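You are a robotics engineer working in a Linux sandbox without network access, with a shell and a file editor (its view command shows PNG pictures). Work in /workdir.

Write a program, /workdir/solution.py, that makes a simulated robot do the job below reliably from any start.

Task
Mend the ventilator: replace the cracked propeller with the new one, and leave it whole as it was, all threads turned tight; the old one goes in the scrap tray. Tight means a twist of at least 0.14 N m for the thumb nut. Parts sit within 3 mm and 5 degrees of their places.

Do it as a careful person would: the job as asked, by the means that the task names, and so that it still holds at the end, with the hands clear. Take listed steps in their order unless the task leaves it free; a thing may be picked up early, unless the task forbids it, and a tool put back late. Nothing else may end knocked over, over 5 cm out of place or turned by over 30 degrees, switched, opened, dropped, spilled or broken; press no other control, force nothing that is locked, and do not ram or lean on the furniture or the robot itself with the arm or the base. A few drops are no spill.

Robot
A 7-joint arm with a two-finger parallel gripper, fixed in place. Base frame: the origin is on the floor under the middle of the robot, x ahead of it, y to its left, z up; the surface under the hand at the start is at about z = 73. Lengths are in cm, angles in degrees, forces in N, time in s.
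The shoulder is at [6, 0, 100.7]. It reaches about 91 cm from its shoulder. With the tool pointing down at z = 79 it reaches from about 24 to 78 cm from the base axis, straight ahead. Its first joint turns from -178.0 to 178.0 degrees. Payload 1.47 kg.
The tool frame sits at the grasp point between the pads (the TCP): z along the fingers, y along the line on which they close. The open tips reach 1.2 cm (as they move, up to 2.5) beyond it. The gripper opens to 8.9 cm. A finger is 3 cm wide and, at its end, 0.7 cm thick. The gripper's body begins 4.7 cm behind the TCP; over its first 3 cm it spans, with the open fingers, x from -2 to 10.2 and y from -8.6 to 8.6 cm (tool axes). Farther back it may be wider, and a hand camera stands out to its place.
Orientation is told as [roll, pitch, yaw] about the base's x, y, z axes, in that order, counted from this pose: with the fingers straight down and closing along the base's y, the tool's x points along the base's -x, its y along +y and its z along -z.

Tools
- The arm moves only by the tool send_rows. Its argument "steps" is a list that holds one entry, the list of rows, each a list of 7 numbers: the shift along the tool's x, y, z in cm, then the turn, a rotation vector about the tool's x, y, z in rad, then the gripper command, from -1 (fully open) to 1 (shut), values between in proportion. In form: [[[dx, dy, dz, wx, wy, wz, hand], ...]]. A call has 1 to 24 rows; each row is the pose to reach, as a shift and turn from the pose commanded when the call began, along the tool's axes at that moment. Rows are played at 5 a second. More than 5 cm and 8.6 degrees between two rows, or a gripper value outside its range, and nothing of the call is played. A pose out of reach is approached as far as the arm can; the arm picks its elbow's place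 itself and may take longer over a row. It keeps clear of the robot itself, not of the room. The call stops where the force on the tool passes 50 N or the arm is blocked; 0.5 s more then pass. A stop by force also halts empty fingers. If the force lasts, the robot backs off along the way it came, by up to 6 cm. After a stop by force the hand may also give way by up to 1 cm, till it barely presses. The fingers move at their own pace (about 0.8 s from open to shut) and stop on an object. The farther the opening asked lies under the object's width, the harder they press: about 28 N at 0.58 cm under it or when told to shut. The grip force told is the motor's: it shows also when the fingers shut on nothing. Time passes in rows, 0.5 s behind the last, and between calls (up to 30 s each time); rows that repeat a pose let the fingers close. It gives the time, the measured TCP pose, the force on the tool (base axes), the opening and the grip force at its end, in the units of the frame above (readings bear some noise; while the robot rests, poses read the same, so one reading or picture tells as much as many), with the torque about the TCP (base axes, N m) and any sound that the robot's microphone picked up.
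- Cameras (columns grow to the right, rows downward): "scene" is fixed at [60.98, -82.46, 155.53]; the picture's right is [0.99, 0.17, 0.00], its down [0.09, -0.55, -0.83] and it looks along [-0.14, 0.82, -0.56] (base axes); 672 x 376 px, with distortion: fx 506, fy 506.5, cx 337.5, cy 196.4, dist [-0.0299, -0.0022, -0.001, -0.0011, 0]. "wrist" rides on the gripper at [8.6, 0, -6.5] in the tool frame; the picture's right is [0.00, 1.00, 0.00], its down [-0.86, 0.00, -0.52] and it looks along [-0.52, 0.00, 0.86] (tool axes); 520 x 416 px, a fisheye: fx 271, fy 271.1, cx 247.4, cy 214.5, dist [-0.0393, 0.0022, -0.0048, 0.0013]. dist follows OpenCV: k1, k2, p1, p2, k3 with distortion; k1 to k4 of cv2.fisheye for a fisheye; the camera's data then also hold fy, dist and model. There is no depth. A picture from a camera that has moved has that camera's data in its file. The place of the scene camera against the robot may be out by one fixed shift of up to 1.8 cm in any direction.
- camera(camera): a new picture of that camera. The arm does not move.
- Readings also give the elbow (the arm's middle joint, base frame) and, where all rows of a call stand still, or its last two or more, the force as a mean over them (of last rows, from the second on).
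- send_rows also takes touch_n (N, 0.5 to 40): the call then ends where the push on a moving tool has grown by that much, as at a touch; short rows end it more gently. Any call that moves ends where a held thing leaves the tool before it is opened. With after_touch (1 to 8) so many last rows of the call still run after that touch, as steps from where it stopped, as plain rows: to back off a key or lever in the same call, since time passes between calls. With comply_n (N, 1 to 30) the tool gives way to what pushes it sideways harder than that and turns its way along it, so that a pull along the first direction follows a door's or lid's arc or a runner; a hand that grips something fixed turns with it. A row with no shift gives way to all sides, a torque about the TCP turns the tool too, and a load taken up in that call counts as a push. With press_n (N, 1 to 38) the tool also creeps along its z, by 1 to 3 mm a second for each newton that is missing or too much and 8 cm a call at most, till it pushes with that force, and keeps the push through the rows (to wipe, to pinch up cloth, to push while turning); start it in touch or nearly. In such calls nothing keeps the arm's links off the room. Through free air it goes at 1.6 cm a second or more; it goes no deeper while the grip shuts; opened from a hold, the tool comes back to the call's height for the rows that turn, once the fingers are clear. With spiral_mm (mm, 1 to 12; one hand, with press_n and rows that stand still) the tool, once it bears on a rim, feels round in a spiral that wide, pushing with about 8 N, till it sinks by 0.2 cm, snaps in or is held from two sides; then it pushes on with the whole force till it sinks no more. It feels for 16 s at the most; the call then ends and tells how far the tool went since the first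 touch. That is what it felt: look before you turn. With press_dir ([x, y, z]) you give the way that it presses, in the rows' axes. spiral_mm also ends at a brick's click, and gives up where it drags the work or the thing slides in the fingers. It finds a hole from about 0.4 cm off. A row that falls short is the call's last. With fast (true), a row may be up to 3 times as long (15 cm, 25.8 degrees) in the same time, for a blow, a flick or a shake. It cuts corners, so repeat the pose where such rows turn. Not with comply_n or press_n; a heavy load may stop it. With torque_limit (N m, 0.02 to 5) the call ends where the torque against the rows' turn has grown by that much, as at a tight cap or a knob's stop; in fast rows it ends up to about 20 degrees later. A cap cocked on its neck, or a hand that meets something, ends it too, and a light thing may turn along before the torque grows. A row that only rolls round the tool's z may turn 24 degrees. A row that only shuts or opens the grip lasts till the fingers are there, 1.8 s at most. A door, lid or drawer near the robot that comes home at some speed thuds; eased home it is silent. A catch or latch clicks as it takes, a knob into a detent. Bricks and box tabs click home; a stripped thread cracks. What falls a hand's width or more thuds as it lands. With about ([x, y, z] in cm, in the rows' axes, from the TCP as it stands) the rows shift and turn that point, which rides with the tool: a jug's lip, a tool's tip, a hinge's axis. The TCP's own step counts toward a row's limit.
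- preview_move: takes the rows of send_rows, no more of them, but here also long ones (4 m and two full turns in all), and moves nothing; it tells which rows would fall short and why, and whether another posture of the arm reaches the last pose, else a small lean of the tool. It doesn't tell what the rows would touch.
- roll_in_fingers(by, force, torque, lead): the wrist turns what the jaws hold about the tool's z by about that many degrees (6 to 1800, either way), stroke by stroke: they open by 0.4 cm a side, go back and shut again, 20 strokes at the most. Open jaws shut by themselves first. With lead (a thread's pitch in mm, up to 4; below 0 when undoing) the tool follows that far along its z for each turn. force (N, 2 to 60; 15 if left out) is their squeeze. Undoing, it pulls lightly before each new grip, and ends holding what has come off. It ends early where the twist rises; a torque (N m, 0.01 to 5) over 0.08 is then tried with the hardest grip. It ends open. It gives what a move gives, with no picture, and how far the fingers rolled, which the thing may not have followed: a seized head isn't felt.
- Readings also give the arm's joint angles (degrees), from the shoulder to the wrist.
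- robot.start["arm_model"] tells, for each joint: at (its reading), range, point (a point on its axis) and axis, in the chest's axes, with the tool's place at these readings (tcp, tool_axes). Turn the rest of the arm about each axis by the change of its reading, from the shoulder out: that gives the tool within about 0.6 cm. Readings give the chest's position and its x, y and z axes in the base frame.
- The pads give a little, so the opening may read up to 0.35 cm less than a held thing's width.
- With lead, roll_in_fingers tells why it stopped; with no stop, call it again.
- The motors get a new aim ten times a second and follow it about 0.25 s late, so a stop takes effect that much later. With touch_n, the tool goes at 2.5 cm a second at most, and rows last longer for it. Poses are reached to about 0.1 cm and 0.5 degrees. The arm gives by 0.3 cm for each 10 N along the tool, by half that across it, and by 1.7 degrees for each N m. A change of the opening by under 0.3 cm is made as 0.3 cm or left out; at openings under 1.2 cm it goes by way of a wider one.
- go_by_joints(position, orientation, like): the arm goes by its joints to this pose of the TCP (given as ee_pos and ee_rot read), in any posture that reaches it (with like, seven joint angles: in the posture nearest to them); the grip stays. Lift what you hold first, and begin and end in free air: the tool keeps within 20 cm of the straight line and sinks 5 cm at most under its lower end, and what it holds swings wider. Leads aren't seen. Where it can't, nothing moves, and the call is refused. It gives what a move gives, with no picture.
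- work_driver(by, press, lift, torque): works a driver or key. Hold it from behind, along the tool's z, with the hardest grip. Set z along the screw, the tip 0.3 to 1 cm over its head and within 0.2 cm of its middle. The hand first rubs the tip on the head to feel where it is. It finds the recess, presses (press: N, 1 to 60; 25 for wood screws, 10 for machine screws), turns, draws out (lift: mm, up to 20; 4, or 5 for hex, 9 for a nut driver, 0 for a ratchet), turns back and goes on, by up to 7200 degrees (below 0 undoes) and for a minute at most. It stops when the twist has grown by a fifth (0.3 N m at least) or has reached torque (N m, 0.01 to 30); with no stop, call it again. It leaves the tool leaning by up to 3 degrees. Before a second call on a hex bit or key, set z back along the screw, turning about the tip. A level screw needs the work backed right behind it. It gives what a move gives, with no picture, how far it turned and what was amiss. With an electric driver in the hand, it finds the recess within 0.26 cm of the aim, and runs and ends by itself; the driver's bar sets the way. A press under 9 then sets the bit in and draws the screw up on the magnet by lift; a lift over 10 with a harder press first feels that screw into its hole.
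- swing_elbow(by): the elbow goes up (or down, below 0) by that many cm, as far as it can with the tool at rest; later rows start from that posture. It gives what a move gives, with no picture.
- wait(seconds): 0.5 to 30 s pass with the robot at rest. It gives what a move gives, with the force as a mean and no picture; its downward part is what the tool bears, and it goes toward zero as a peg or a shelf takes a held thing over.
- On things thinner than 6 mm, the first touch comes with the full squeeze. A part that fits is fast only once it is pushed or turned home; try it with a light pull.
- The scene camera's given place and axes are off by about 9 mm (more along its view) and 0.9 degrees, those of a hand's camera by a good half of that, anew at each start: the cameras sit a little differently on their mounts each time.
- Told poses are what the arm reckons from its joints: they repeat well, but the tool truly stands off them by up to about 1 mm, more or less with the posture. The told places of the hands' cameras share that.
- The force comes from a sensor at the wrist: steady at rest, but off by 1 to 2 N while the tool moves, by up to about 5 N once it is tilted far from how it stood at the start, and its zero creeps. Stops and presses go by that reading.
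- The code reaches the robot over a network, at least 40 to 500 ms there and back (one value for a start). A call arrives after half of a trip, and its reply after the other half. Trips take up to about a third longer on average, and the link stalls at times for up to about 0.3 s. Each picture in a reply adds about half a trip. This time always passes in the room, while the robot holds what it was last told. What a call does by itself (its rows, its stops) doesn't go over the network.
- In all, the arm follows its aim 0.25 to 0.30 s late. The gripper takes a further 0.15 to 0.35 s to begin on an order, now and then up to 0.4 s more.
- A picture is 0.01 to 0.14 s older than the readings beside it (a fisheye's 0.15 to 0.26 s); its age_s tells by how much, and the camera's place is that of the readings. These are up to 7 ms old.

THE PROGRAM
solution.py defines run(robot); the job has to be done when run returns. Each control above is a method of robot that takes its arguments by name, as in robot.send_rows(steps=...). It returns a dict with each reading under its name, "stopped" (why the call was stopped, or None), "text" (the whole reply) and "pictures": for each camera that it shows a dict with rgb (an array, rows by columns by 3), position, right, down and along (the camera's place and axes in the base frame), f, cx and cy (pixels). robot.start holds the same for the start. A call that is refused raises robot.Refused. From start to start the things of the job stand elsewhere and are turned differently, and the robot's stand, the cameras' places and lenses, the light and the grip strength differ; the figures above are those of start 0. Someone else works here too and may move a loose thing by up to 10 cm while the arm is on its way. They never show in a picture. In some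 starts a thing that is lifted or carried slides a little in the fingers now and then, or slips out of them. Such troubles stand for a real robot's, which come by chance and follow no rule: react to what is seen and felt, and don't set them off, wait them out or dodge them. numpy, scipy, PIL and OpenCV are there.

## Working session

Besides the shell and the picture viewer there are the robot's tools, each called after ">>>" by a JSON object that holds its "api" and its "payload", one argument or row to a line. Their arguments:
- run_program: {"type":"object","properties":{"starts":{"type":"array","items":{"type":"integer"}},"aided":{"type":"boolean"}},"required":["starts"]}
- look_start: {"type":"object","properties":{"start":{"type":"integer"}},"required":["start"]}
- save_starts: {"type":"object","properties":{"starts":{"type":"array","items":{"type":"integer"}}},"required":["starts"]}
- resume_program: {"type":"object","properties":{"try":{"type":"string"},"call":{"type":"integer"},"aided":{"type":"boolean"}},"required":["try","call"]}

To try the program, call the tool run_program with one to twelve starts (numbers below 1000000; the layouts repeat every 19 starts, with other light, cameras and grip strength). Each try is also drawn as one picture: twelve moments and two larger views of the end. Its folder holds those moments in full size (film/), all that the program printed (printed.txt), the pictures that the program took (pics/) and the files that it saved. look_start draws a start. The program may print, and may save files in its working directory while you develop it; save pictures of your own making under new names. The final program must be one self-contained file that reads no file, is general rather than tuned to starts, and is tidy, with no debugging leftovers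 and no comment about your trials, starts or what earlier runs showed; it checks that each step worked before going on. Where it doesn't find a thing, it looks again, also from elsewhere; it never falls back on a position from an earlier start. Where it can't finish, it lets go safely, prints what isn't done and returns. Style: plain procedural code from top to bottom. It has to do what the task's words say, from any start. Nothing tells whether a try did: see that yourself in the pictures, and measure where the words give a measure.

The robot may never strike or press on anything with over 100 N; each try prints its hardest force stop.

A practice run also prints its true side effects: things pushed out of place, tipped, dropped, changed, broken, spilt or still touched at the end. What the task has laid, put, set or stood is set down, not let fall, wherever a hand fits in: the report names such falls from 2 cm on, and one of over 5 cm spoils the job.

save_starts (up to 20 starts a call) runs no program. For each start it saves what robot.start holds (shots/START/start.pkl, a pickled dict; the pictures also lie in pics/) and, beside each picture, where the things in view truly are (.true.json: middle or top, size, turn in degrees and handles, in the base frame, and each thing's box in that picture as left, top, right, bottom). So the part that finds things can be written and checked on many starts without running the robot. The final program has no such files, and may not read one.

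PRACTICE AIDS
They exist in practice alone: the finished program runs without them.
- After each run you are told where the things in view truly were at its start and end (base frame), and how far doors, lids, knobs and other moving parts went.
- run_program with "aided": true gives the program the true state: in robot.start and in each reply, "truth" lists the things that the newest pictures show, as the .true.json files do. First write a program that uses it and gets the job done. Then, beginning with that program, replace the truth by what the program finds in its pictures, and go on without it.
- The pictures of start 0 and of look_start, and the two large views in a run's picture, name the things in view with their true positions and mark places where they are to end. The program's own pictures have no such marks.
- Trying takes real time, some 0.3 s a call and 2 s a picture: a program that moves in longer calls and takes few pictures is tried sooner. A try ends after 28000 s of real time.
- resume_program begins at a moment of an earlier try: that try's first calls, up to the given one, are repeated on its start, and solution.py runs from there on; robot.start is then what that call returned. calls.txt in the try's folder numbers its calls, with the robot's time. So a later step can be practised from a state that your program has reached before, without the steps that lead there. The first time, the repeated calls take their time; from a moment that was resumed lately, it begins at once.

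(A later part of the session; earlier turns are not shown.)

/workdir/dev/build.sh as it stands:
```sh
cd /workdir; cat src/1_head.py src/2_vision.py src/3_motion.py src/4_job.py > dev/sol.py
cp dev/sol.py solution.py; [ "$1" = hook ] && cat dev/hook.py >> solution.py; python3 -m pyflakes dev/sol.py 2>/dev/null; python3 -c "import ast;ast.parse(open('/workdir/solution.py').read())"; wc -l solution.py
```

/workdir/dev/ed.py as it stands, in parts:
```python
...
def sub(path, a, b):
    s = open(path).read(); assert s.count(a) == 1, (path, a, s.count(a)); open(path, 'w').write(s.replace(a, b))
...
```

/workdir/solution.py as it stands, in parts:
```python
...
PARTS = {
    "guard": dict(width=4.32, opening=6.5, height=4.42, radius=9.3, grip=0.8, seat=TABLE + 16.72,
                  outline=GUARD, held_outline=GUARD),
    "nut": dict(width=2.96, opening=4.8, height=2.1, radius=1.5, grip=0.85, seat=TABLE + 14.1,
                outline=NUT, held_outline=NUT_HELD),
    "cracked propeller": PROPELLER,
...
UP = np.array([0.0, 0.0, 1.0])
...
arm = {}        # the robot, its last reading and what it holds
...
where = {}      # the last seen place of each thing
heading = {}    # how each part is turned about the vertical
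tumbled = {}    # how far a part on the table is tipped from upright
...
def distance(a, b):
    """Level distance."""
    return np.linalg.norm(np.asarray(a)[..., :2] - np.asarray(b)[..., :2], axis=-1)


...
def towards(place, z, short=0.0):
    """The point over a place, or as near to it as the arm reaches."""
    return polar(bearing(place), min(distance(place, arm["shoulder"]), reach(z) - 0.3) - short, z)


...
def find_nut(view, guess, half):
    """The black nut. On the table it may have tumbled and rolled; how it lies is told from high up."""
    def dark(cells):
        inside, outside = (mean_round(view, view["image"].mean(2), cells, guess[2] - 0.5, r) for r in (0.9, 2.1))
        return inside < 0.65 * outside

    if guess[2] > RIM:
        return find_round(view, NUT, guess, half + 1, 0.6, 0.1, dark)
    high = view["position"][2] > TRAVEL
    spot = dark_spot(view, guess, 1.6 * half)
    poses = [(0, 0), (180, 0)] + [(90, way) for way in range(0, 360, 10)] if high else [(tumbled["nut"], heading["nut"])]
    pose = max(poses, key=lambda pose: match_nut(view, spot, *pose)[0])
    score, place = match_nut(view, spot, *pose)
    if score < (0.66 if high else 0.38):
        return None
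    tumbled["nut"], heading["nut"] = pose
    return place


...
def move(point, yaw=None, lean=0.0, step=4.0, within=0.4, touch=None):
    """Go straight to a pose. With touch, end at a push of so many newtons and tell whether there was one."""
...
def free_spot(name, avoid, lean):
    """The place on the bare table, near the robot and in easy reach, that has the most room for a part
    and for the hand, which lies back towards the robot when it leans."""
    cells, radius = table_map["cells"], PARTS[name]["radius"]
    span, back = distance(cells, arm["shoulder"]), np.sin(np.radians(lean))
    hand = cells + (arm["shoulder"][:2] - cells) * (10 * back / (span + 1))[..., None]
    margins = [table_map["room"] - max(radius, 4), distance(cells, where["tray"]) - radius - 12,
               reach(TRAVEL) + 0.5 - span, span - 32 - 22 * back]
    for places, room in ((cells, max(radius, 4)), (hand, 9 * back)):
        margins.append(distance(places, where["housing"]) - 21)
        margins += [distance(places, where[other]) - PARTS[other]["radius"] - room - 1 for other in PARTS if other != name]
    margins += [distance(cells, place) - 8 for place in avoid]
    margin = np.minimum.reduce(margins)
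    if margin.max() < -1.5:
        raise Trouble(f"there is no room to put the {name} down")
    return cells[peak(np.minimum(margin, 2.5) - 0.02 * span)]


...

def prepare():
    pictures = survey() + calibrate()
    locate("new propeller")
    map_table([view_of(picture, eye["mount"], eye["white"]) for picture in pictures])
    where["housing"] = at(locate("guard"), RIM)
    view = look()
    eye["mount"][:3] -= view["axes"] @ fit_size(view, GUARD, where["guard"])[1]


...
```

```bash
cd /workdir; cat src/3_motion.py; cat dev/ed.py; cat dev/hook.py
```

```text
# ---------------------------------------------------------------- motion

def note(reply):
    """Take in a reading. The last joint tells which full turn the yaw is in."""
    arm["reply"] = reply
    arm["p"] = np.array(reply["ee_pos"], float)
    arm["R"] = Rotation.from_euler("xyz", reply["ee_rot"], degrees=True).as_matrix() @ POINTING_DOWN
    expected = bearing(arm["p"]) - 180 - reply["joint angles"][6]
    arm["yaw"] = expected + wrapped(np.degrees(np.arctan2(-arm["R"][0, 1], arm["R"][1, 1])) - expected)
    arm["lean"] = np.degrees(np.arcsin(arm["R"][2, 0]))
    if arm["holds"] and not gripping(arm["holds"]):
        raise Slipped
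    return reply


def gripping(name):
    return abs(arm["reply"]["finger_gap"] - PARTS[name]["width"]) < 0.45


def send(rows, **options):
    steps = [[[*map(float, row), arm["hand"]] for row in rows]]
    return note(arm["robot"].send_rows(steps=steps, **options))


def stay(rows, **options):
    return send([np.zeros(6)] * rows, **options)


def set_fingers(gap):
    arm.update(hand=float(np.clip(1 - 2 * gap / 8.9, -1, 1)), holds=None)
    stay(1)


def squeeze(name):
    set_fingers(PARTS[name]["width"] - 0.85)


def move(point, yaw=None, lean=0.0, step=4.0, within=0.4, touch=None):
    """Go straight to a pose. With touch, end at a push of so many newtons and tell whether there was one."""
    yaw = arm["yaw"] if yaw is None else yaw
    options = {"touch_n": touch} if touch else {}
    arrivals = 0
    for _ in range(9):
        if step >= 3:
            raise_elbow()
        askew = np.degrees(Rotation.from_matrix(arm["R"].T @ attitude(yaw, lean)).magnitude())
        if arrivals == 3 or arrivals and np.linalg.norm(point - arm["p"]) < within and askew < 0.5 + 3 * within:
            break
        share = min(1, 160 / max(abs(yaw - arm["yaw"]), 1), 22 * step / max(np.linalg.norm(point - arm["p"]), 1e-6))
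        shift = share * (point - arm["p"]) @ arm["R"]
        turn = Rotation.from_matrix(arm["R"].T @ attitude(arm["yaw"] + share * (yaw - arm["yaw"]), lean)).as_rotvec()
        count = max(1, int(np.ceil(max(np.linalg.norm(shift) / step, np.degrees(np.linalg.norm(turn)) / 8.2))))
        rows = [np.append(shift, turn) * min(k / count, 1) for k in range(1, count + 2)]
        stopped = send(rows, **options)["stopped"]
        if stopped and touch:
            return True
        if stopped:
            raise Trouble("the arm was stopped: " + stopped)
        arrivals += share == 1
    if np.linalg.norm(point - arm["p"]) > 2:
        raise Trouble("the arm does not get where it has to")
    return False


def raise_elbow():
    """Long moves and turns draw the elbow aside, till a joint meets its end; swing it back up."""
    if abs((arm["reply"]["elbow"] - arm["shoulder"])[:2] @ unit(bearing(arm["p"]) + 90)) > 5:
        note(arm["robot"].swing_elbow(by=30))


def unfold(angle):
    """Go high over the table at a bearing, in the posture from which the arm is free to turn either way."""
    point = polar(angle, 44, TABLE + 39)
    move(towards(arm["p"], max(arm["p"][2], point[2] - 2)), within=3)
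    try:
        note(arm["robot"].go_by_joints(position=point.tolist(), orientation=[0, 0, float(angle - 20)],
                                       like=[float(angle), -5, 0, 95, 0, 90, -160]))
    except arm["robot"].Refused:
        pass


def rise(lean=0.0):
    """Up to the travel height: straight up as far as the arm reaches, then drawing in."""
    if arm["p"][2] < TRAVEL - 0.6:
        if distance(arm["p"], towards(arm["p"], TRAVEL)) > 1:
            move(arm["p"] + 3 * UP if arm["lean"] > 5 else towards(arm["p"], arm["p"][2] + 3), lean=arm["lean"], step=1.5)
        move(towards(arm["p"], TRAVEL), lean=lean, step=2.5)


def travel(place, yaw, lean=0.0, z=TRAVEL):
    rise(lean)
    if not arm["holds"] and abs(arm["reply"]["joint angles"][0] - bearing(arm["p"])) > 80:
        unfold(bearing(place))
    move(towards(place, z), yaw, lean, step=3.0 if arm["holds"] else 4.5)


def look():
    """A picture from the hand, once the arm has settled."""
    note(arm["robot"].wait(seconds=0.5))
    picture = arm["robot"].camera(camera="wrist")["pictures"]["wrist"]
    if "white" not in eye:
        eye["white"] = white_of(picture)
    return view_of(picture, eye["mount"], eye["white"])


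def clear_yaw(name, place, wanted=0, period=5, liked=-60):
    """A yaw that differs from the wanted one by whole periods, that the wrist allows and that keeps the hand
    off the housing and the fingers off the other parts. The liked one is counted from the place's bearing."""
    yaws = wanted + period * np.arange(-720 // period, 720 // period)
    yaws = yaws[np.abs(yaws - bearing(place) + 180) <= 162]

    def clearance(yaw):
        hand, fingers = place + HAND @ attitude(yaw).T, place + FINGERS @ attitude(yaw).T
        gaps = [distance(fingers, where[other]).min() - PARTS[other]["radius"] for other in PARTS if other != name]
        return min(distance(hand, where["housing"]).min() - HOUSING_RADIUS, 2, *gaps)

    if on_ventilator(place):
        return min(yaws, key=lambda yaw: abs(yaw - bearing(place) + 90))
    return max(yaws, key=lambda yaw: 100 * clearance(yaw) - abs(yaw - bearing(place) - liked))


def on_ventilator(place):
    return distance(place, where["housing"]) < HOUSING_RADIUS


H, Vn, M, J = ('/workdir/src/' + f for f in ('1_head.py', '2_vision.py', '3_motion.py', '4_job.py'))
def sub(path, a, b):
    s = open(path).read(); assert s.count(a) == 1, (path, a, s.count(a)); open(path, 'w').write(s.replace(a, b))
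def between(path, a, b, text):
    s = open(path).read(); i = s.index(a); j = s.index(b, i) if b else len(s); open(path, 'w').write(s[:i] + text + s[j:])


# ---- development hook ----
import pickle as _pickle, inspect as _inspect
_real_run = run
class _Spy:
    def __init__(self, robot):
        self._r = robot; self.start = robot.start; self.Refused = robot.Refused; self.log = []; self.n = 0
        self.f = open("trace.txt", "w"); self.last = robot.start; self.truth = robot.start.get("truth")
    def __getattr__(self, name):
        def call(**kw):
            self.n += 1
            if self.n > 900: raise SystemExit('call budget')
            where = "/".join(f.function for f in _inspect.stack(0)[1:8][::-1] if f.function not in ("run", "<module>", "call", "send") and "solution" in f.filename)
            try: r = getattr(self._r, name)(**kw)
            except self._r.Refused as e:
                self.f.write(f"{self.n} {where} {name} REFUSED {e}\n"); self.f.flush(); raise
            if "ee_pos" in r:
                self.last = r
                a = {k: v for k, v in kw.items() if k != "steps"}
                if "steps" in kw: a["n"] = len(kw["steps"][0]); a["d"] = np.round(kw["steps"][0][-1][:3], 2).tolist()
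                extra = [l for l in r["text"].split("\n") if not l.startswith(("time", "ee_", "contact_f", "ft_t", "finger_g", "grip_f", "joint", "elbow", "chest", "mean f"))]
                self.f.write(f"{self.n} t{r['time']} {where} {name if name != 'send_rows' else ''} {a} -> {r['ee_pos']} {r['ee_rot']} F{r.get('mean force', r['contact_force'])} T{r['ft_torque']} g{r['finger_gap']} e{r['elbow'][2]:.0f} j7={r['joint angles'][6]} J{[round(x) for x in r['joint angles'][:3]]}b{bearing(r['ee_pos']):.0f} {' | '.join(extra)[:200]}\n")
            elif name == "camera":
                self.truth = r.get("truth")
                self.log.append(dict(n=self.n, tag=where, pos=self.last["ee_pos"], rot=self.last["ee_rot"], gap=self.last["finger_gap"], truth=self.truth, joints=self.last["joint angles"]))
                t = "; ".join(f"{t['name'].split()[0]} {t.get('centre')} {t['yaw']} {t.get('tilt')}" for t in (self.truth or []) if t["name"] != "scrap")
                self.f.write(f"{self.n} {where} CAM {t}\n")
                _pickle.dump(self.log, open("log.pkl", "wb"))
            self.f.flush()
            return r
        return call
def _dumping(f):
    def step():
        state = dict(n=arm["robot"].n, arm={k: v for k, v in arm.items() if k not in ("robot", "reply")}, eye=eye, where=where, heading=heading, table_map=table_map)
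        _pickle.dump(state, open(f"state_{f.__name__}.pkl", "wb"))
        arm["robot"].f.write(f"# {f.__name__} after call {arm['robot'].n}\n")
        return f()
    return step
for _n in ("remove_guard", "remove_nut", "scrap_cracked_propeller", "put_new_propeller_on", "put_nut_on", "put_guard_on"):
    globals()[_n] = _dumping(globals()[_n])
def _restore(robot, path):
    state = _pickle.load(open(path, "rb"))
    for k in ("arm", "eye", "where", "heading", "table_map"):
        globals()[k].clear(); globals()[k].update(state[k])
    arm["robot"] = robot; robot.last = robot.start; note(robot.start)
def run(robot):
    spy = _Spy(robot)
    try: globals().get("_test", _real_run)(spy)
    finally: spy.f.close()
```

```bash
cd /workdir/dev; cp -r ../src ../old/src_040; python3 - <<'E'
from ed import *
sub(J, '''        margins += [distance(places, where[other]) - PARTS[other]["radius"] - room - 1 for other in PARTS if other != name]
''', '''        margins += [distance(places, where[other]) - PARTS[other]["radius"] - room - 1
                    for other in PARTS if other != name]
''')
sub(J, '''def prepare():
''', '''def prepare():
    """Find everything and calibrate the hand camera; the guard's known size settles its place along its view."""
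''')
E
cd /workdir; sh dev/build.sh; awk 'length>120{print FILENAME": "FNR": "length}' solution.py; tail -25 solution.py; grep -nE "open\(|pickle|truth|import " solution.py
```

```text
1094 solution.py
solution.py: 375: 121
solution.py: 554: 122
        rise()
        move(polar(bearing(arm["p"]), 42, TABLE + 36), bearing(arm["p"]) - 90)
    except (Trouble, Slipped, arm["robot"].Refused) as reason:
        print("The hand could not be taken clear:", reason)


def run(robot):
    for state in (arm, eye, where, heading, tumbled, table_map):
        state.clear()
    arm.update(robot=robot, hand=-1.0, holds=None,
               shoulder=np.add(robot.start["chest position"], robot.start["arm_model"]["point"][1]))
    eye["mount"] = np.zeros(6)
    note(robot.start)
    steps = [("find the parts", prepare), ("take the guard off", remove_guard), ("take the nut off", remove_nut),
             ("scrap the cracked propeller", scrap_cracked_propeller), ("fit the new propeller", put_new_propeller_on),
             ("screw the nut on tight", put_nut_on), ("snap the guard on", put_guard_on)]
    for number, (_, step) in enumerate(steps):
        try:
            step()
        except (Trouble, robot.Refused) as reason:
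            print(f"Stopped: {reason}. Not done:", ", ".join(title for title, _ in steps[number:]))
            break
    else:
        print("The ventilator is mended.")
    withdraw()
6:import cv2
7:import numpy as np
8:from scipy.optimize import least_squares, minimize
9:from scipy.spatial.transform import Rotation
```

```bash
cd /workdir/dev; python3 - <<'E'
from ed import *
sub(Vn, '''    poses = [(0, 0), (180, 0)] + [(90, way) for way in range(0, 360, 10)] if high else [(tumbled["nut"], heading["nut"])]
''', '''    any_pose = [(0, 0), (180, 0)] + [(90, way) for way in range(0, 360, 10)]
    poses = any_pose if high else [(tumbled["nut"], heading["nut"])]
''')
sub(M, '''            move(arm["p"] + 3 * UP if arm["lean"] > 5 else towards(arm["p"], arm["p"][2] + 3), lean=arm["lean"], step=1.5)
''', '''            above = arm["p"] + 3 * UP if arm["lean"] > 5 else towards(arm["p"], arm["p"][2] + 3)
            move(above, lean=arm["lean"], step=1.5)
''')
E
cd /workdir; sh dev/build.sh; awk 'length>120{print FILENAME": "FNR": "length}' solution.py; grep -c hook solution.py; md5sum solution.py
```

```text
1096 solution.py
0
44e2611476a0d8ed9a3bd1871ab438ae  solution.py
```

>>> {"api": "run_program", "payload": {
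  "starts": [200,201,202,203,204,205,206,207,208,209,210,211],
  "aided": false
}}

```text
start 200: the program ran to its end; ended at 735 s after 272 calls; force stops 0; side effects: none; picture: runs/041_start200/film.png
truly, at the start (base frame, cm): ventilator middle [45.2, 29.0, 79.6], turned -48.0 degrees; new propeller middle [64.5, 12.4, 74.6], turned 80.0 degrees; thumb nut middle [45.2, 29.0, 86.1], turned -48.0 degrees; wire guard middle [45.2, 29.0, 87.5], turned -48.0 degrees; cracked propeller middle [45.2, 29.0, 83.4], turned -48.0 degrees; scrap top [23.3, 44.7, 73.4], turned -27.0 degrees
truly, at the end (base frame, cm): ventilator middle [45.2, 29.0, 79.6], turned -48.0 degrees; new propeller middle [45.1, 29.0, 83.4], turned 36.0 degrees; thumb nut middle [45.2, 29.0, 86.1], turned 14.0 degrees; wire guard middle [45.2, 29.0, 87.5], turned -46.0 degrees; cracked propeller middle [23.2, 44.8, 75.0], turned 36.0 degrees; scrap top [23.3, 44.7, 73.4], turned -27.0 degrees; scrap tray middle [23.3, 44.7, 74.2], turned -27.0 degrees
The guard is not in the fingers; looking for it.
The ventilator is mended.

start 201: the program ran to its end; ended at 812 s after 251 calls; force stops 0; side effects: none; picture: runs/041_start201/film.png
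truly, at the start (base frame, cm): ventilator middle [44.6, 49.6, 79.6], turned -46.0 degrees; new propeller middle [69.0, 28.2, 74.6], turned 47.0 degrees; thumb nut middle [44.6, 49.6, 86.1], turned -46.0 degrees; wire guard middle [44.6, 49.6, 87.5], turned -46.0 degrees; cracked propeller middle [44.6, 49.6, 83.4], turned -46.0 degrees; scrap top [23.1, 67.3, 73.4], turned -15.0 degrees
truly, at the end (base frame, cm): ventilator middle [44.6, 49.6, 79.6], turned -47.0 degrees; new propeller middle [44.5, 49.6, 83.4], turned 128.0 degrees; thumb nut middle [44.6, 49.6, 86.1], turned -165.0 degrees; wire guard middle [44.6, 49.6, 87.5], turned -47.0 degrees; cracked propeller middle [23.0, 67.6, 75.0], turned 48.0 degrees; scrap top [23.1, 67.3, 73.4], turned -15.0 degrees
The ventilator is mended.

start 202: the program ran to its end; ended at 808 s after 320 calls; force stops 0; side effects: none; picture: runs/041_start202/film.png
truly, at the start (base frame, cm): ventilator middle [44.2, 35.0, 79.6], turned -40.0 degrees; new propeller middle [60.1, 13.1, 74.6], turned 92.0 degrees; thumb nut middle [44.2, 35.0, 86.1], turned -40.0 degrees; wire guard middle [44.2, 35.0, 87.5], turned -40.0 degrees; cracked propeller middle [44.2, 35.0, 83.4], turned -40.0 degrees; scrap top [25.5, 52.1, 73.4], turned -47.0 degrees
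truly, at the end (base frame, cm): ventilator middle [44.2, 35.0, 79.6], turned -40.0 degrees; new propeller middle [44.1, 35.0, 83.4], turned 38.0 degrees; thumb nut middle [44.2, 35.0, 86.1], turned 20.0 degrees; wire guard middle [44.2, 35.0, 87.5], turned -31.0 degrees; cracked propeller middle [25.4, 52.0, 75.0], turned 45.0 degrees; scrap top [25.5, 52.1, 73.4], turned -47.0 degrees; scrap tray middle [25.5, 52.1, 74.2], turned -47.0 degrees
The guard is not in the fingers; looking for it.
The guard is not in the fingers; looking for it.
The guard is not in the fingers; looking for it.
The ventilator is mended.

start 203: the program ran to its end; ended at 768 s after 264 calls; force stops 0; side effects: none; picture: runs/041_start203/film.png
truly, at the start (base frame, cm): ventilator middle [41.8, 44.5, 79.6], turned -43.0 degrees; new propeller middle [59.4, 26.8, 74.6], turned 75.0 degrees; thumb nut middle [41.8, 44.5, 86.1], turned -43.0 degrees; wire guard middle [41.8, 44.5, 87.5], turned -43.0 degrees; cracked propeller middle [41.8, 44.5, 83.4], turned -43.0 degrees; scrap top [24.4, 64.1, 73.4], turned -66.0 degrees; scrap tray middle [24.4, 64.1, 74.2], turned -66.0 degrees
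truly, at the end (base frame, cm): ventilator middle [41.8, 44.5, 79.6], turned -44.0 degrees; new propeller middle [41.8, 44.6, 83.4], turned 130.0 degrees; thumb nut middle [41.8, 44.5, 86.1], turned 176.0 degrees; wire guard middle [41.8, 44.5, 87.5], turned -44.0 degrees; cracked propeller middle [24.4, 64.3, 75.0], turned 49.0 degrees; scrap top [24.4, 64.1, 73.4], turned -66.0 degrees
The ventilator is mended.

start 204: the program ran to its end; ended at 698 s after 257 calls; force stops 0; side effects: none; picture: runs/041_start204/film.png
truly, at the start (base frame, cm): ventilator middle [46.6, 31.3, 79.6], turned -24.0 degrees; new propeller middle [68.4, 6.8, 74.6], turned -139.0 degrees; thumb nut middle [46.6, 31.3, 86.1], turned -24.0 degrees; wire guard middle [46.6, 31.3, 87.5], turned -24.0 degrees; cracked propeller middle [46.6, 31.3, 83.4], turned -24.0 degrees; scrap top [29.1, 54.5, 73.4], turned -49.0 degrees; scrap tray middle [29.1, 54.5, 74.2], turned -49.0 degrees; ventilator leaflet middle [63.5, 59.5, 86.3], turned -30.0 degrees
truly, at the end (base frame, cm): ventilator middle [46.5, 31.3, 79.6], turned -24.0 degrees; new propeller middle [46.5, 31.3, 83.4], turned -122.0 degrees; thumb nut middle [46.5, 31.3, 86.1], turned -147.0 degrees; wire guard middle [46.5, 31.3, 87.5], turned -24.0 degrees; cracked propeller middle [29.0, 54.5, 75.0], turned 39.0 degrees; scrap top [29.1, 54.5, 73.4], turned -49.0 degrees
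The ventilator is mended.

start 205: the program ran to its end; ended at 848 s after 272 calls; force stops 0; side effects: none; picture: runs/041_start205/film.png
truly, at the start (base frame, cm): ventilator middle [43.9, 36.0, 79.6], turned -46.0 degrees; new propeller middle [55.3, 11.1, 74.6], turned -117.0 degrees; thumb nut middle [43.9, 36.0, 86.1], turned -46.0 degrees; wire guard middle [43.9, 36.0, 87.5], turned -46.0 degrees; cracked propeller middle [43.9, 36.0, 83.4], turned -46.0 degrees; scrap top [21.9, 46.7, 73.4], turned -48.0 degrees
truly, at the end (base frame, cm): ventilator middle [43.9, 36.0, 79.6], turned -46.0 degrees; new propeller middle [44.0, 36.0, 83.4], turned -141.0 degrees; thumb nut middle [43.9, 36.0, 86.1], turned -168.0 degrees; wire guard middle [43.9, 36.0, 87.5], turned -46.0 degrees; cracked propeller middle [21.9, 46.9, 75.0], turned 44.0 degrees; scrap top [21.9, 46.7, 73.4], turned -48.0 degrees; scrap tray middle [21.9, 46.7, 74.2], turned -48.0 degrees
The ventilator is mended.

start 206: the program ran to its end; ended at 694 s after 263 calls; force stops 0; side effects: none; picture: runs/041_start206/film.png
truly, at the start (base frame, cm): ventilator middle [38.5, 39.5, 79.6], turned -57.0 degrees; new propeller middle [52.3, 19.0, 74.6], turned 126.0 degrees; thumb nut middle [38.5, 39.5, 86.1], turned -57.0 degrees; wire guard middle [38.5, 39.5, 87.5], turned -57.0 degrees; cracked propeller middle [38.5, 39.5, 83.4], turned -57.0 degrees; scrap top [22.9, 61.0, 73.4], turned -46.0 degrees; seal ring middle [77.1, 5.0, 73.5], turned -135.0 degrees
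truly, at the end (base frame, cm): ventilator middle [38.5, 39.5, 79.6], turned -57.0 degrees; new propeller middle [38.5, 39.5, 83.4], turned 115.0 degrees; thumb nut middle [38.5, 39.5, 86.1], turned 5.0 degrees; wire guard middle [38.5, 39.5, 87.5], turned -58.0 degrees; cracked propeller middle [22.8, 61.0, 75.0], turned -40.0 degrees; scrap top [22.9, 61.0, 73.4], turned -46.0 degrees
The ventilator is mended.

start 207: the program ran to its end; ended at 797 s after 284 calls; force stops 0; side effects: none; picture: runs/041_start207/film.png
truly, at the start (base frame, cm): ventilator middle [52.3, 51.3, 79.6], turned -31.0 degrees; new propeller middle [74.7, 34.3, 74.6], turned 88.0 degrees; thumb nut middle [52.3, 51.3, 86.1], turned -31.0 degrees; wire guard middle [52.3, 51.3, 87.5], turned -31.0 degrees; cracked propeller middle [52.3, 51.3, 83.4], turned -31.0 degrees; scrap top [23.4, 57.9, 73.4], turned -52.0 degrees
truly, at the end (base frame, cm): ventilator middle [52.3, 51.4, 79.6], turned -31.0 degrees; new propeller middle [52.3, 51.4, 83.4], turned 55.0 degrees; thumb nut middle [52.3, 51.4, 86.1], turned 32.0 degrees; wire guard middle [52.3, 51.4, 87.5], turned -31.0 degrees; cracked propeller middle [23.4, 58.1, 75.0], turned 45.0 degrees; scrap top [23.4, 57.9, 73.4], turned -52.0 degrees
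The ventilator is mended.

start 208: the program ran to its end; ended at 762 s after 265 calls; force stops 0; side effects: none; picture: runs/041_start208/film.png
truly, at the start (base frame, cm): ventilator middle [54.2, 47.9, 79.6], turned -33.0 degrees; new propeller middle [69.1, 24.6, 74.6], turned 38.0 degrees; thumb nut middle [54.2, 47.9, 86.1], turned -33.0 degrees; wire guard middle [54.2, 47.9, 87.5], turned -33.0 degrees; cracked propeller middle [54.2, 47.9, 83.4], turned -33.0 degrees; scrap top [28.3, 58.9, 73.4], turned -64.0 degrees
truly, at the end (base frame, cm): ventilator middle [54.2, 47.9, 79.6], turned -33.0 degrees; new propeller middle [54.2, 47.9, 83.4], turned 51.0 degrees; thumb nut middle [54.2, 47.9, 86.1], turned 29.0 degrees; wire guard middle [54.2, 47.9, 87.5], turned -34.0 degrees; cracked propeller middle [28.2, 58.9, 75.0], turned 38.0 degrees; scrap top [28.3, 58.9, 73.4], turned -64.0 degrees
The cracked propeller is not in the fingers; looking for it.
The ventilator is mended.

start 209: the program ran to its end; ended at 773 s after 259 calls; force stops 0; side effects: none; picture: runs/041_start209/film.png
truly, at the start (base frame, cm): ventilator middle [51.2, 29.4, 79.6], turned -76.0 degrees; new propeller middle [70.1, 5.3, 74.6], turned 91.0 degrees; thumb nut middle [51.2, 29.4, 86.1], turned -76.0 degrees; wire guard middle [51.2, 29.4, 87.5], turned -76.0 degrees; cracked propeller middle [51.2, 29.4, 83.4], turned -76.0 degrees; scrap top [28.0, 53.3, 73.4], turned -55.0 degrees
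truly, at the end (base frame, cm): ventilator middle [51.2, 29.4, 79.6], turned -76.0 degrees; new propeller middle [51.2, 29.4, 83.4], turned 97.0 degrees; thumb nut middle [51.2, 29.4, 86.1], turned -50.0 degrees; wire guard middle [51.2, 29.4, 87.5], turned -79.0 degrees; cracked propeller middle [27.7, 53.4, 75.0], turned -46.0 degrees; scrap top [28.0, 53.3, 73.4], turned -55.0 degrees
The ventilator is mended.

start 210: the program ran to its end; ended at 811 s after 279 calls; force stops 0; side effects: none; picture: runs/041_start210/film.png
truly, at the start (base frame, cm): ventilator middle [50.2, 24.9, 79.6], turned -47.0 degrees; new propeller middle [76.8, 13.0, 74.6], turned -132.0 degrees; thumb nut middle [50.2, 24.9, 86.1], turned -47.0 degrees; wire guard middle [50.2, 24.9, 87.5], turned -47.0 degrees; cracked propeller middle [50.2, 24.9, 83.4], turned -47.0 degrees; scrap top [25.2, 43.2, 73.4], turned -42.0 degrees
truly, at the end (base frame, cm): ventilator middle [50.1, 24.9, 79.6], turned -47.0 degrees; new propeller middle [50.2, 24.9, 83.4], turned -142.0 degrees; thumb nut middle [50.1, 24.9, 86.1], turned 14.0 degrees; wire guard middle [50.1, 24.9, 87.5], turned -47.0 degrees; cracked propeller middle [25.1, 43.4, 75.0], turned 39.0 degrees; scrap top [25.2, 43.2, 73.4], turned -42.0 degrees
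The ventilator is mended.

start 211: the program ran to its end; ended at 704 s after 263 calls; force stops 0; side effects: none; picture: runs/041_start211/film.png
truly, at the start (base frame, cm): ventilator middle [43.2, 28.9, 79.6], turned -49.0 degrees; new propeller middle [68.7, 15.2, 74.6], turned -94.0 degrees; thumb nut middle [43.2, 28.9, 86.1], turned -49.0 degrees; wire guard middle [43.2, 28.9, 87.5], turned -49.0 degrees; cracked propeller middle [43.2, 28.9, 83.4], turned -49.0 degrees; scrap top [20.0, 43.8, 73.4], turned -52.0 degrees
truly, at the end (base frame, cm): ventilator middle [43.1, 28.9, 79.6], turned -48.0 degrees; new propeller middle [43.1, 28.9, 83.4], turned -145.0 degrees; wire guard middle [43.1, 28.9, 87.5], turned -48.0 degrees; cracked propeller middle [19.8, 43.9, 75.0], turned 45.0 degrees; scrap top [20.0, 43.8, 73.4], turned -52.0 degrees; scrap tray middle [20.0, 43.8, 74.2], turned -52.0 degrees
The ventilator is mended.
```

View /workdir/runs/041_start211/film.png

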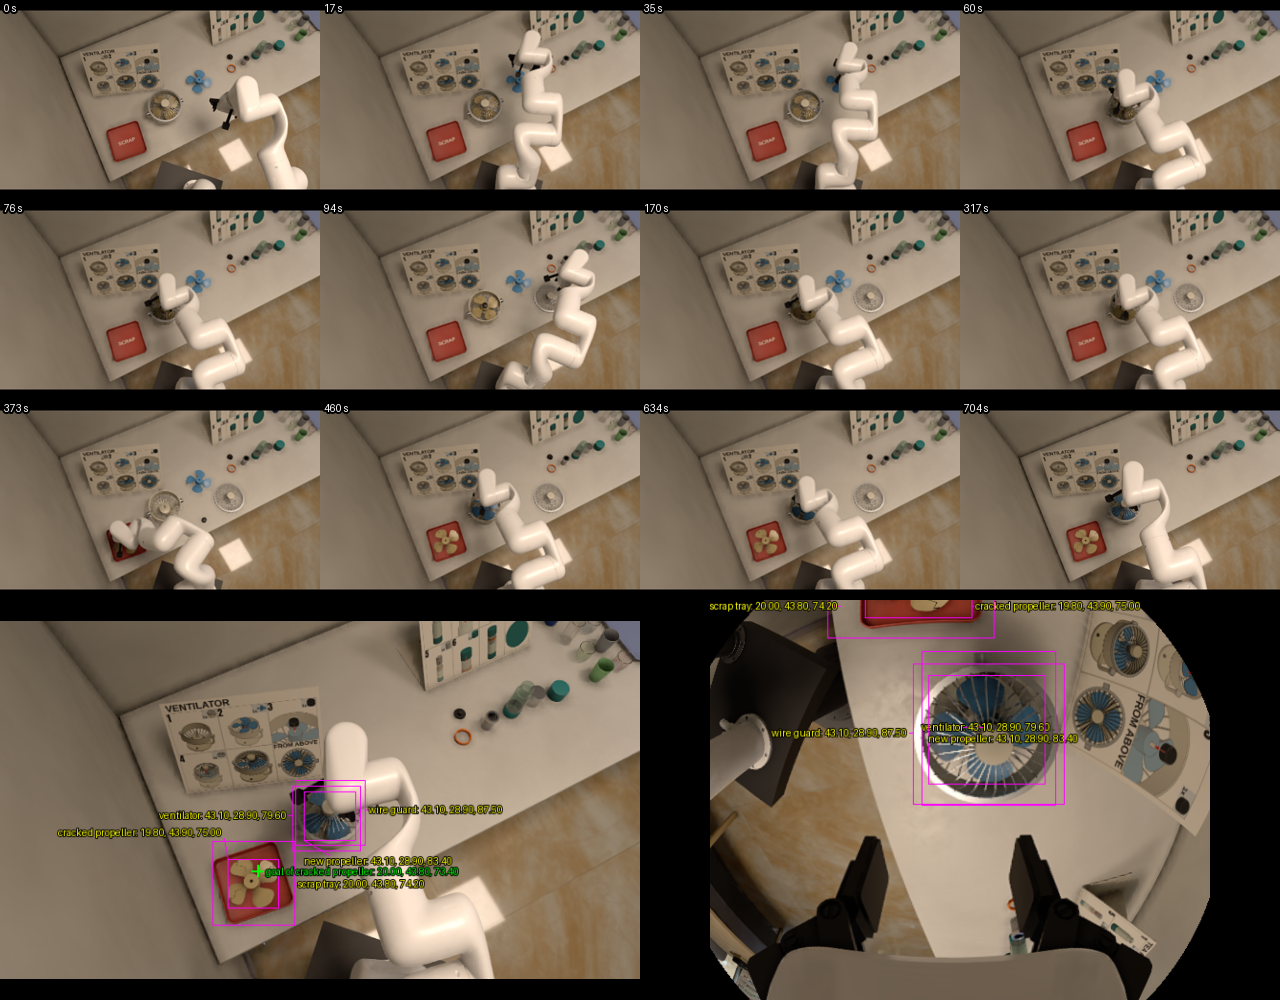

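View /workdir/runs/041_start202/film.png

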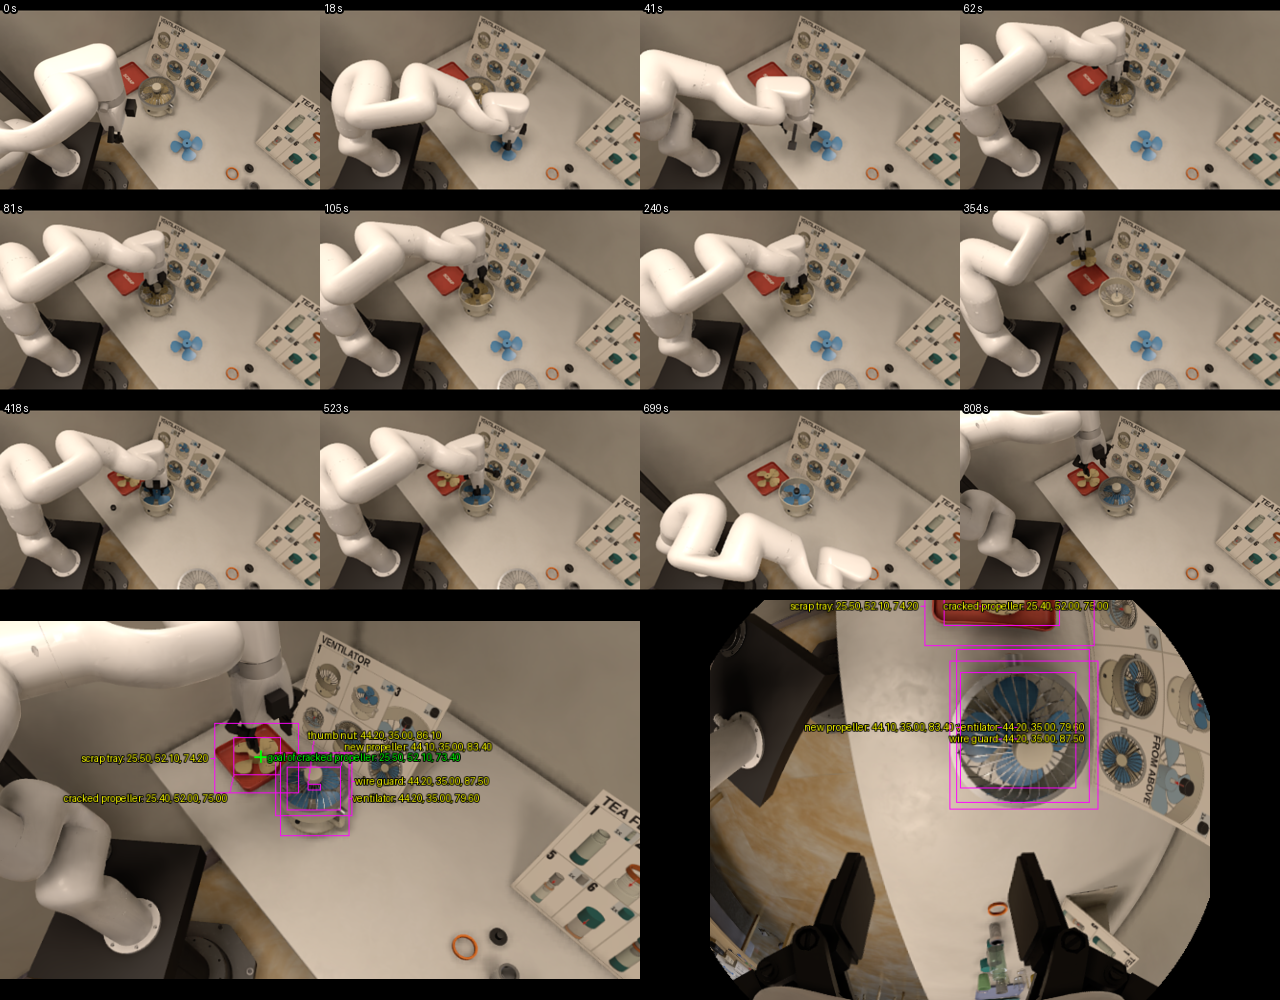

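```bash
cd /workdir/runs/041_start202; ls . pics film | head -120; cat printed.txt; cut -c1-220 calls.txt | head -30
```

```text
.:
calls.txt
film
film.png
pics
printed.txt
solution.py

film:
00_0s.png
01_18s.png
02_41s.png
03_62s.png
04_81s.png
05_105s.png
06_240s.png
07_354s.png
08_418s.png
09_523s.png
10_699s.png
11_808s.png

pics:
000_scene.json
000_scene.png
000_wrist.json
000_wrist.png
008_wrist.json
008_wrist.png
012_wrist.json
012_wrist.png
015_wrist.json
015_wrist.png
019_wrist.json
019_wrist.png
023_wrist.json
023_wrist.png
028_wrist.json
028_wrist.png
033_wrist.json
033_wrist.png
036_wrist.json
036_wrist.png
040_wrist.json
040_wrist.png
044_wrist.json
044_wrist.png
047_wrist.json
047_wrist.png
051_wrist.json
051_wrist.png
054_wrist.json
054_wrist.png
058_wrist.json
058_wrist.png
060_wrist.json
060_wrist.png
065_wrist.json
065_wrist.png
093_wrist.json
093_wrist.png
095_wrist.json
095_wrist.png
123_wrist.json
123_wrist.png
126_wrist.json
126_wrist.png
128_wrist.json
128_wrist.png
132_wrist.json
132_wrist.png
135_wrist.json
135_wrist.png
145_wrist.json
145_wrist.png
154_wrist.json
154_wrist.png
156_wrist.json
156_wrist.png
160_wrist.json
160_wrist.png
164_wrist.json
164_wrist.png
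168_wrist.json
168_wrist.png
171_wrist.json
171_wrist.png
175_wrist.json
175_wrist.png
181_wrist.json
181_wrist.png
186_wrist.json
186_wrist.png
196_wrist.json
196_wrist.png
198_wrist.json
198_wrist.png
202_wrist.json
202_wrist.png
208_wrist.json
208_wrist.png
211_wrist.json
211_wrist.png
214_wrist.json
214_wrist.png
220_wrist.json
220_wrist.png
223_wrist.json
223_wrist.png
249_wrist.json
249_wrist.png
251_wrist.json
251_wrist.png
255_wrist.json
255_wrist.png
260_wrist.json
260_wrist.png
263_wrist.json
263_wrist.png
266_wrist.json
The guard is not in the fingers; looking for it.
The guard is not in the fingers; looking for it.
The guard is not in the fingers; looking for it.
The ventilator is mended.
1 1.7 s swing_elbow
2 2.8 s send_rows
3 4.0 s swing_elbow
4 6.2 s go_by_joints
5 8.1 s send_rows
6 9.3 s wait
7 9.5 s camera
8 11.9 s send_rows
9 13.2 s wait
10 13.4 s camera
11 14.7 s send_rows
12 15.9 s wait
13 16.1 s camera
14 17.7 s send_rows
15 18.9 s wait
16 19.1 s camera
17 22.4 s send_rows
18 23.6 s wait
19 23.8 s camera
20 27.0 s send_rows
21 28.2 s swing_elbow
22 29.4 s wait
23 29.6 s camera
24 33.0 s send_rows
25 34.5 s swing_elbow
26 35.7 s wait
27 35.9 s camera
28 37.5 s send_rows
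29 38.7 s wait
30 38.9 s camera
```

```bash
cd /workdir; ls runs/041_start211/pics/*_wrist.png | tail -12; ls runs/041_start202/pics/*_wrist.png | tail -22; tail -85 runs/041_start202/calls.txt | tr '\n' ';'; python3 - <<'E'
import glob, cv2, numpy as np
def sheet(files, out, cols=4, s=0.62):
    ims=[]
    for f in files:
        im=cv2.resize(cv2.imread(f),None,fx=s,fy=s,interpolation=cv2.INTER_AREA); cv2.putText(im,f.split('/')[-3][-3:]+' '+f.split('/')[-1][:3],(4,16),0,0.55,(0,255,255),1); ims.append(im)
    while len(ims)%cols: ims.append(np.zeros_like(ims[0]))
    cv2.imwrite(out,np.vstack([np.hstack(ims[i:i+cols]) for i in range(0,len(ims),cols)]))
sheet(sorted(glob.glob('runs/041_start211/pics/*_wrist.png'))[-12:],'pics/z211.png')
sheet(sorted(glob.glob('runs/041_start202/pics/*_wrist.png'))[-20:],'pics/z202.png')
E
```

```text
runs/041_start211/pics/220_wrist.png
runs/041_start211/pics/227_wrist.png
runs/041_start211/pics/230_wrist.png
runs/041_start211/pics/257_wrist.png
runs/041_start211/pics/259_wrist.png
runs/041_start211/pics/263_wrist.png
runs/041_start211/pics/267_wrist.png
runs/041_start211/pics/270_wrist.png
runs/041_start211/pics/274_wrist.png
runs/041_start211/pics/280_wrist.png
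runs/041_start211/pics/283_wrist.png
runs/041_start211/pics/295_wrist.png
runs/041_start202/pics/249_wrist.png
runs/041_start202/pics/251_wrist.png
runs/041_start202/pics/255_wrist.png
runs/041_start202/pics/260_wrist.png
runs/041_start202/pics/263_wrist.png
runs/041_start202/pics/266_wrist.png
runs/041_start202/pics/275_wrist.png
runs/041_start202/pics/279_wrist.png
runs/041_start202/pics/283_wrist.png
runs/041_start202/pics/286_wrist.png
runs/041_start202/pics/296_wrist.png
runs/041_start202/pics/300_wrist.png
runs/041_start202/pics/303_wrist.png
runs/041_start202/pics/306_wrist.png
runs/041_start202/pics/317_wrist.png
runs/041_start202/pics/320_wrist.png
runs/041_start202/pics/324_wrist.png
runs/041_start202/pics/328_wrist.png
runs/041_start202/pics/331_wrist.png
runs/041_start202/pics/338_wrist.png
runs/041_start202/pics/343_wrist.png
runs/041_start202/pics/355_wrist.png
236 681.6 s send_rows;237 683.2 s send_rows;238 685.1 s send_rows;239 686.1 s send_rows;240 687.2 s send_rows;241 688.4 s wait;242 688.6 s camera;243 689.9 s send_rows;244 694.4 s send_rows;245 695.6 s wait;246 695.8 s camera;247 698.7 s send_rows;248 699.9 s wait;249 700.1 s camera;250 702.3 s send_rows;251 703.5 s wait;252 703.8 s camera;253 706.1 s send_rows;254 707.6 s send_rows;255 709.7 s send_rows;256 711.0 s send_rows;257 712.6 s send_rows;258 713.7 s send_rows;259 714.6 s send_rows;260 715.7 s send_rows;261 717.0 s wait;262 717.2 s camera;263 718.5 s send_rows;264 723.0 s send_rows;265 724.2 s wait;266 724.4 s camera;267 727.3 s send_rows;268 728.5 s wait;269 728.7 s camera;270 730.9 s send_rows;271 732.1 s wait;272 732.3 s camera;273 734.7 s send_rows;274 736.2 s send_rows;275 738.3 s send_rows;276 741.0 s send_rows;277 742.5 s send_rows;278 744.0 s send_rows;279 745.0 s send_rows;280 747.1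 s send_rows;281 748.4 s wait;282 748.6 s camera;283 749.9 s send_rows;284 751.1 s wait;285 751.3 s camera;286 753.0 s send_rows;287 757.5 s send_rows;288 758.7 s wait;289 758.9 s camera;290 761.7 s send_rows;291 762.8 s send_rows;292 764.0 s wait;293 764.2 s camera;294 766.5 s send_rows;295 767.7 s wait;296 767.9 s camera;297 769.6 s send_rows;298 771.6 s send_rows;299 773.7 s send_rows;300 776.3 s send_rows;301 777.5 s wait;302 777.7 s camera;303 779.5 s send_rows;304 780.6 s send_rows;305 781.8 s send_rows;306 783.0 s wait;307 783.2 s camera;308 786.4 s send_rows;309 788.7 s send_rows;310 791.1 s send_rows;311 793.4 s send_rows;312 795.8 s send_rows;313 798.1 s send_rows;314 800.4 s send_rows;315 801.9 s send_rows;316 803.4 s send_rows;317 804.6 s send_rows;318 805.8 s wait;319 806.0 s camera;320 808.1 s send_rows;
```

View /workdir/pics/z211.png

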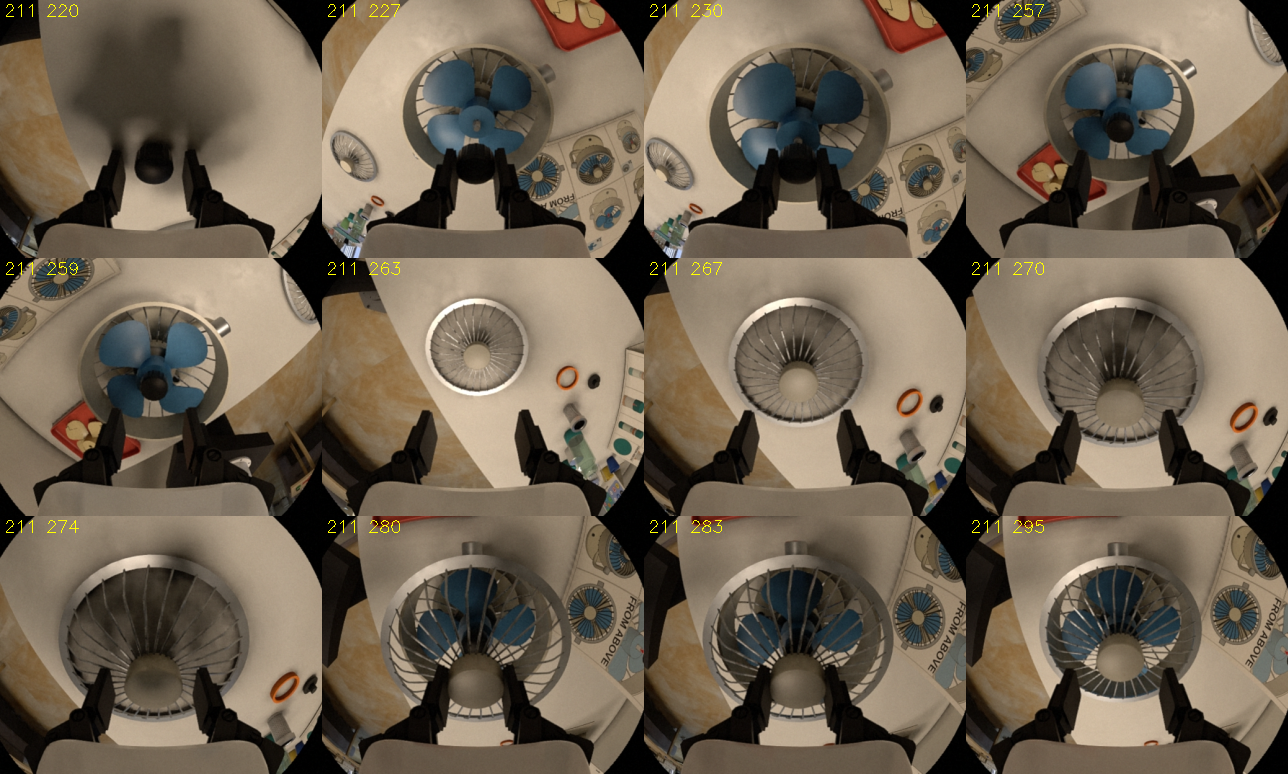

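View /workdir/pics/z202.png

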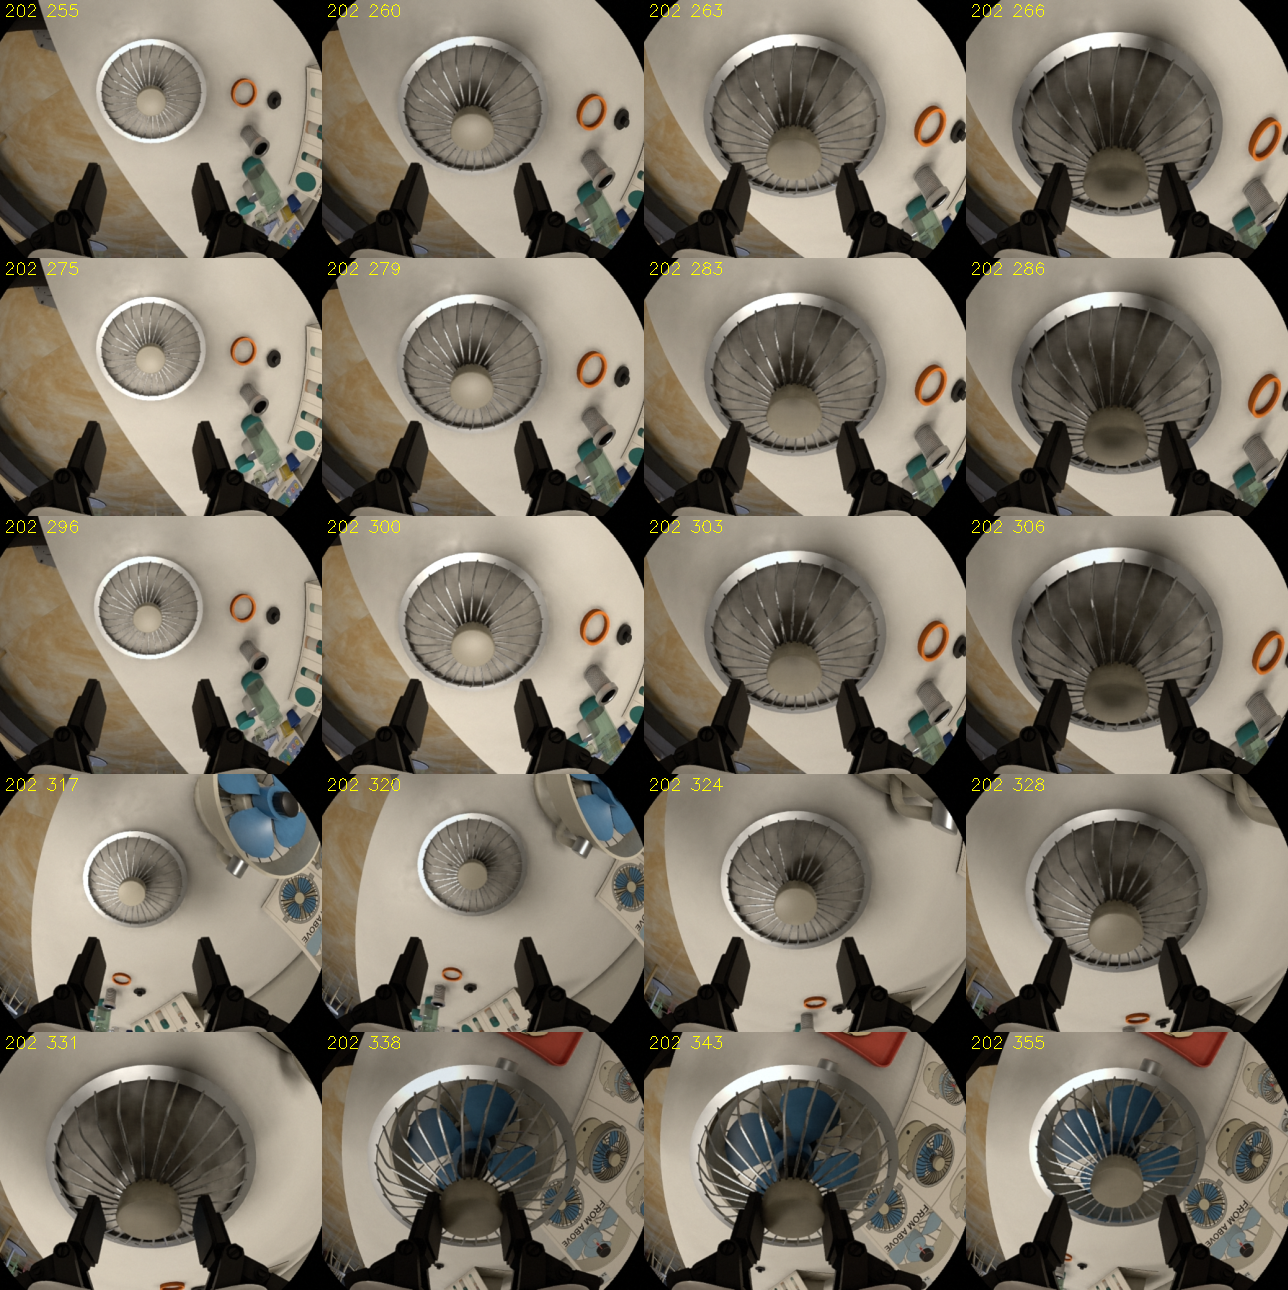

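```bash
cd /workdir; cp solution.py old/final_041.py; sh dev/build.sh hook; cat dev/tr.sh; cat dev/ev.py | head -40
```

```text
1146 solution.py
#!/bin/sh
# usage: tr.sh run from to [width]
awk -v a=$2 -v b=$3 '$1>=a && $1<=b' /workdir/runs/$1/trace.txt | sed -e 's/put_new_propeller_on\///; s/put_nut_on\///; s/handle\///; s/put_guard_on\///; s/remove_guard\///; s/remove_nut\///; s/scrap_cracked_propeller\///; s/the force on the tool changed.*/TOUCH/; s/ventilator None[^;]*;//' | cut -c1-${4:-220}
import sys, glob, re
for pat in sys.argv[1:]:
    for d in sorted(glob.glob(f'/workdir/runs/{pat}_start*'), key=lambda d: int(d.split('start')[1])):
        L = open(d + '/trace.txt').read().split('\n'); ev = []
        for l in L:
            w = l.split()
            if 'left the tool' in l or 'thud' in l: ev.append(f"SLIP@{w[0]} {w[2].split('/')[0]}..{'/'.join(w[2].split('/')[-3:])} {re.search(r'-> (.*?])', l).group(1)}")
            if 'spiral_mm' in l: ev.append('spiral:' + ('nut' if 'nut' in w[2] else 'prop'))
            if 'lift_off' in l: ev.append('liftoff@' + w[0])
            if 'crack' in l.split('j7=')[-1] and 'j7=' in l: ev.append('CRACK')
        n = lambda s: sum(s in l for l in L)
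        tw = [float(re.search(r'T\[.*?, .*?, (.*?)\]', l).group(1)) for l in L if re.search(r'screw_on  \{', l)]
        rolled = sum(float(x) for l in L if 'screw_on' in l for x in re.findall(r'fingers rolled: ([-0-9.]+)', l))
        print(d.split('/')[-1], 'cal', n('calibrate/look CAM'), 'appr', n('approach/look CAM'), 'lineup', n('line_up/look CAM'), 'rolled', rolled, 'tw', len(tw), tw[-1:], 'snap', n('snap'), ev)
```

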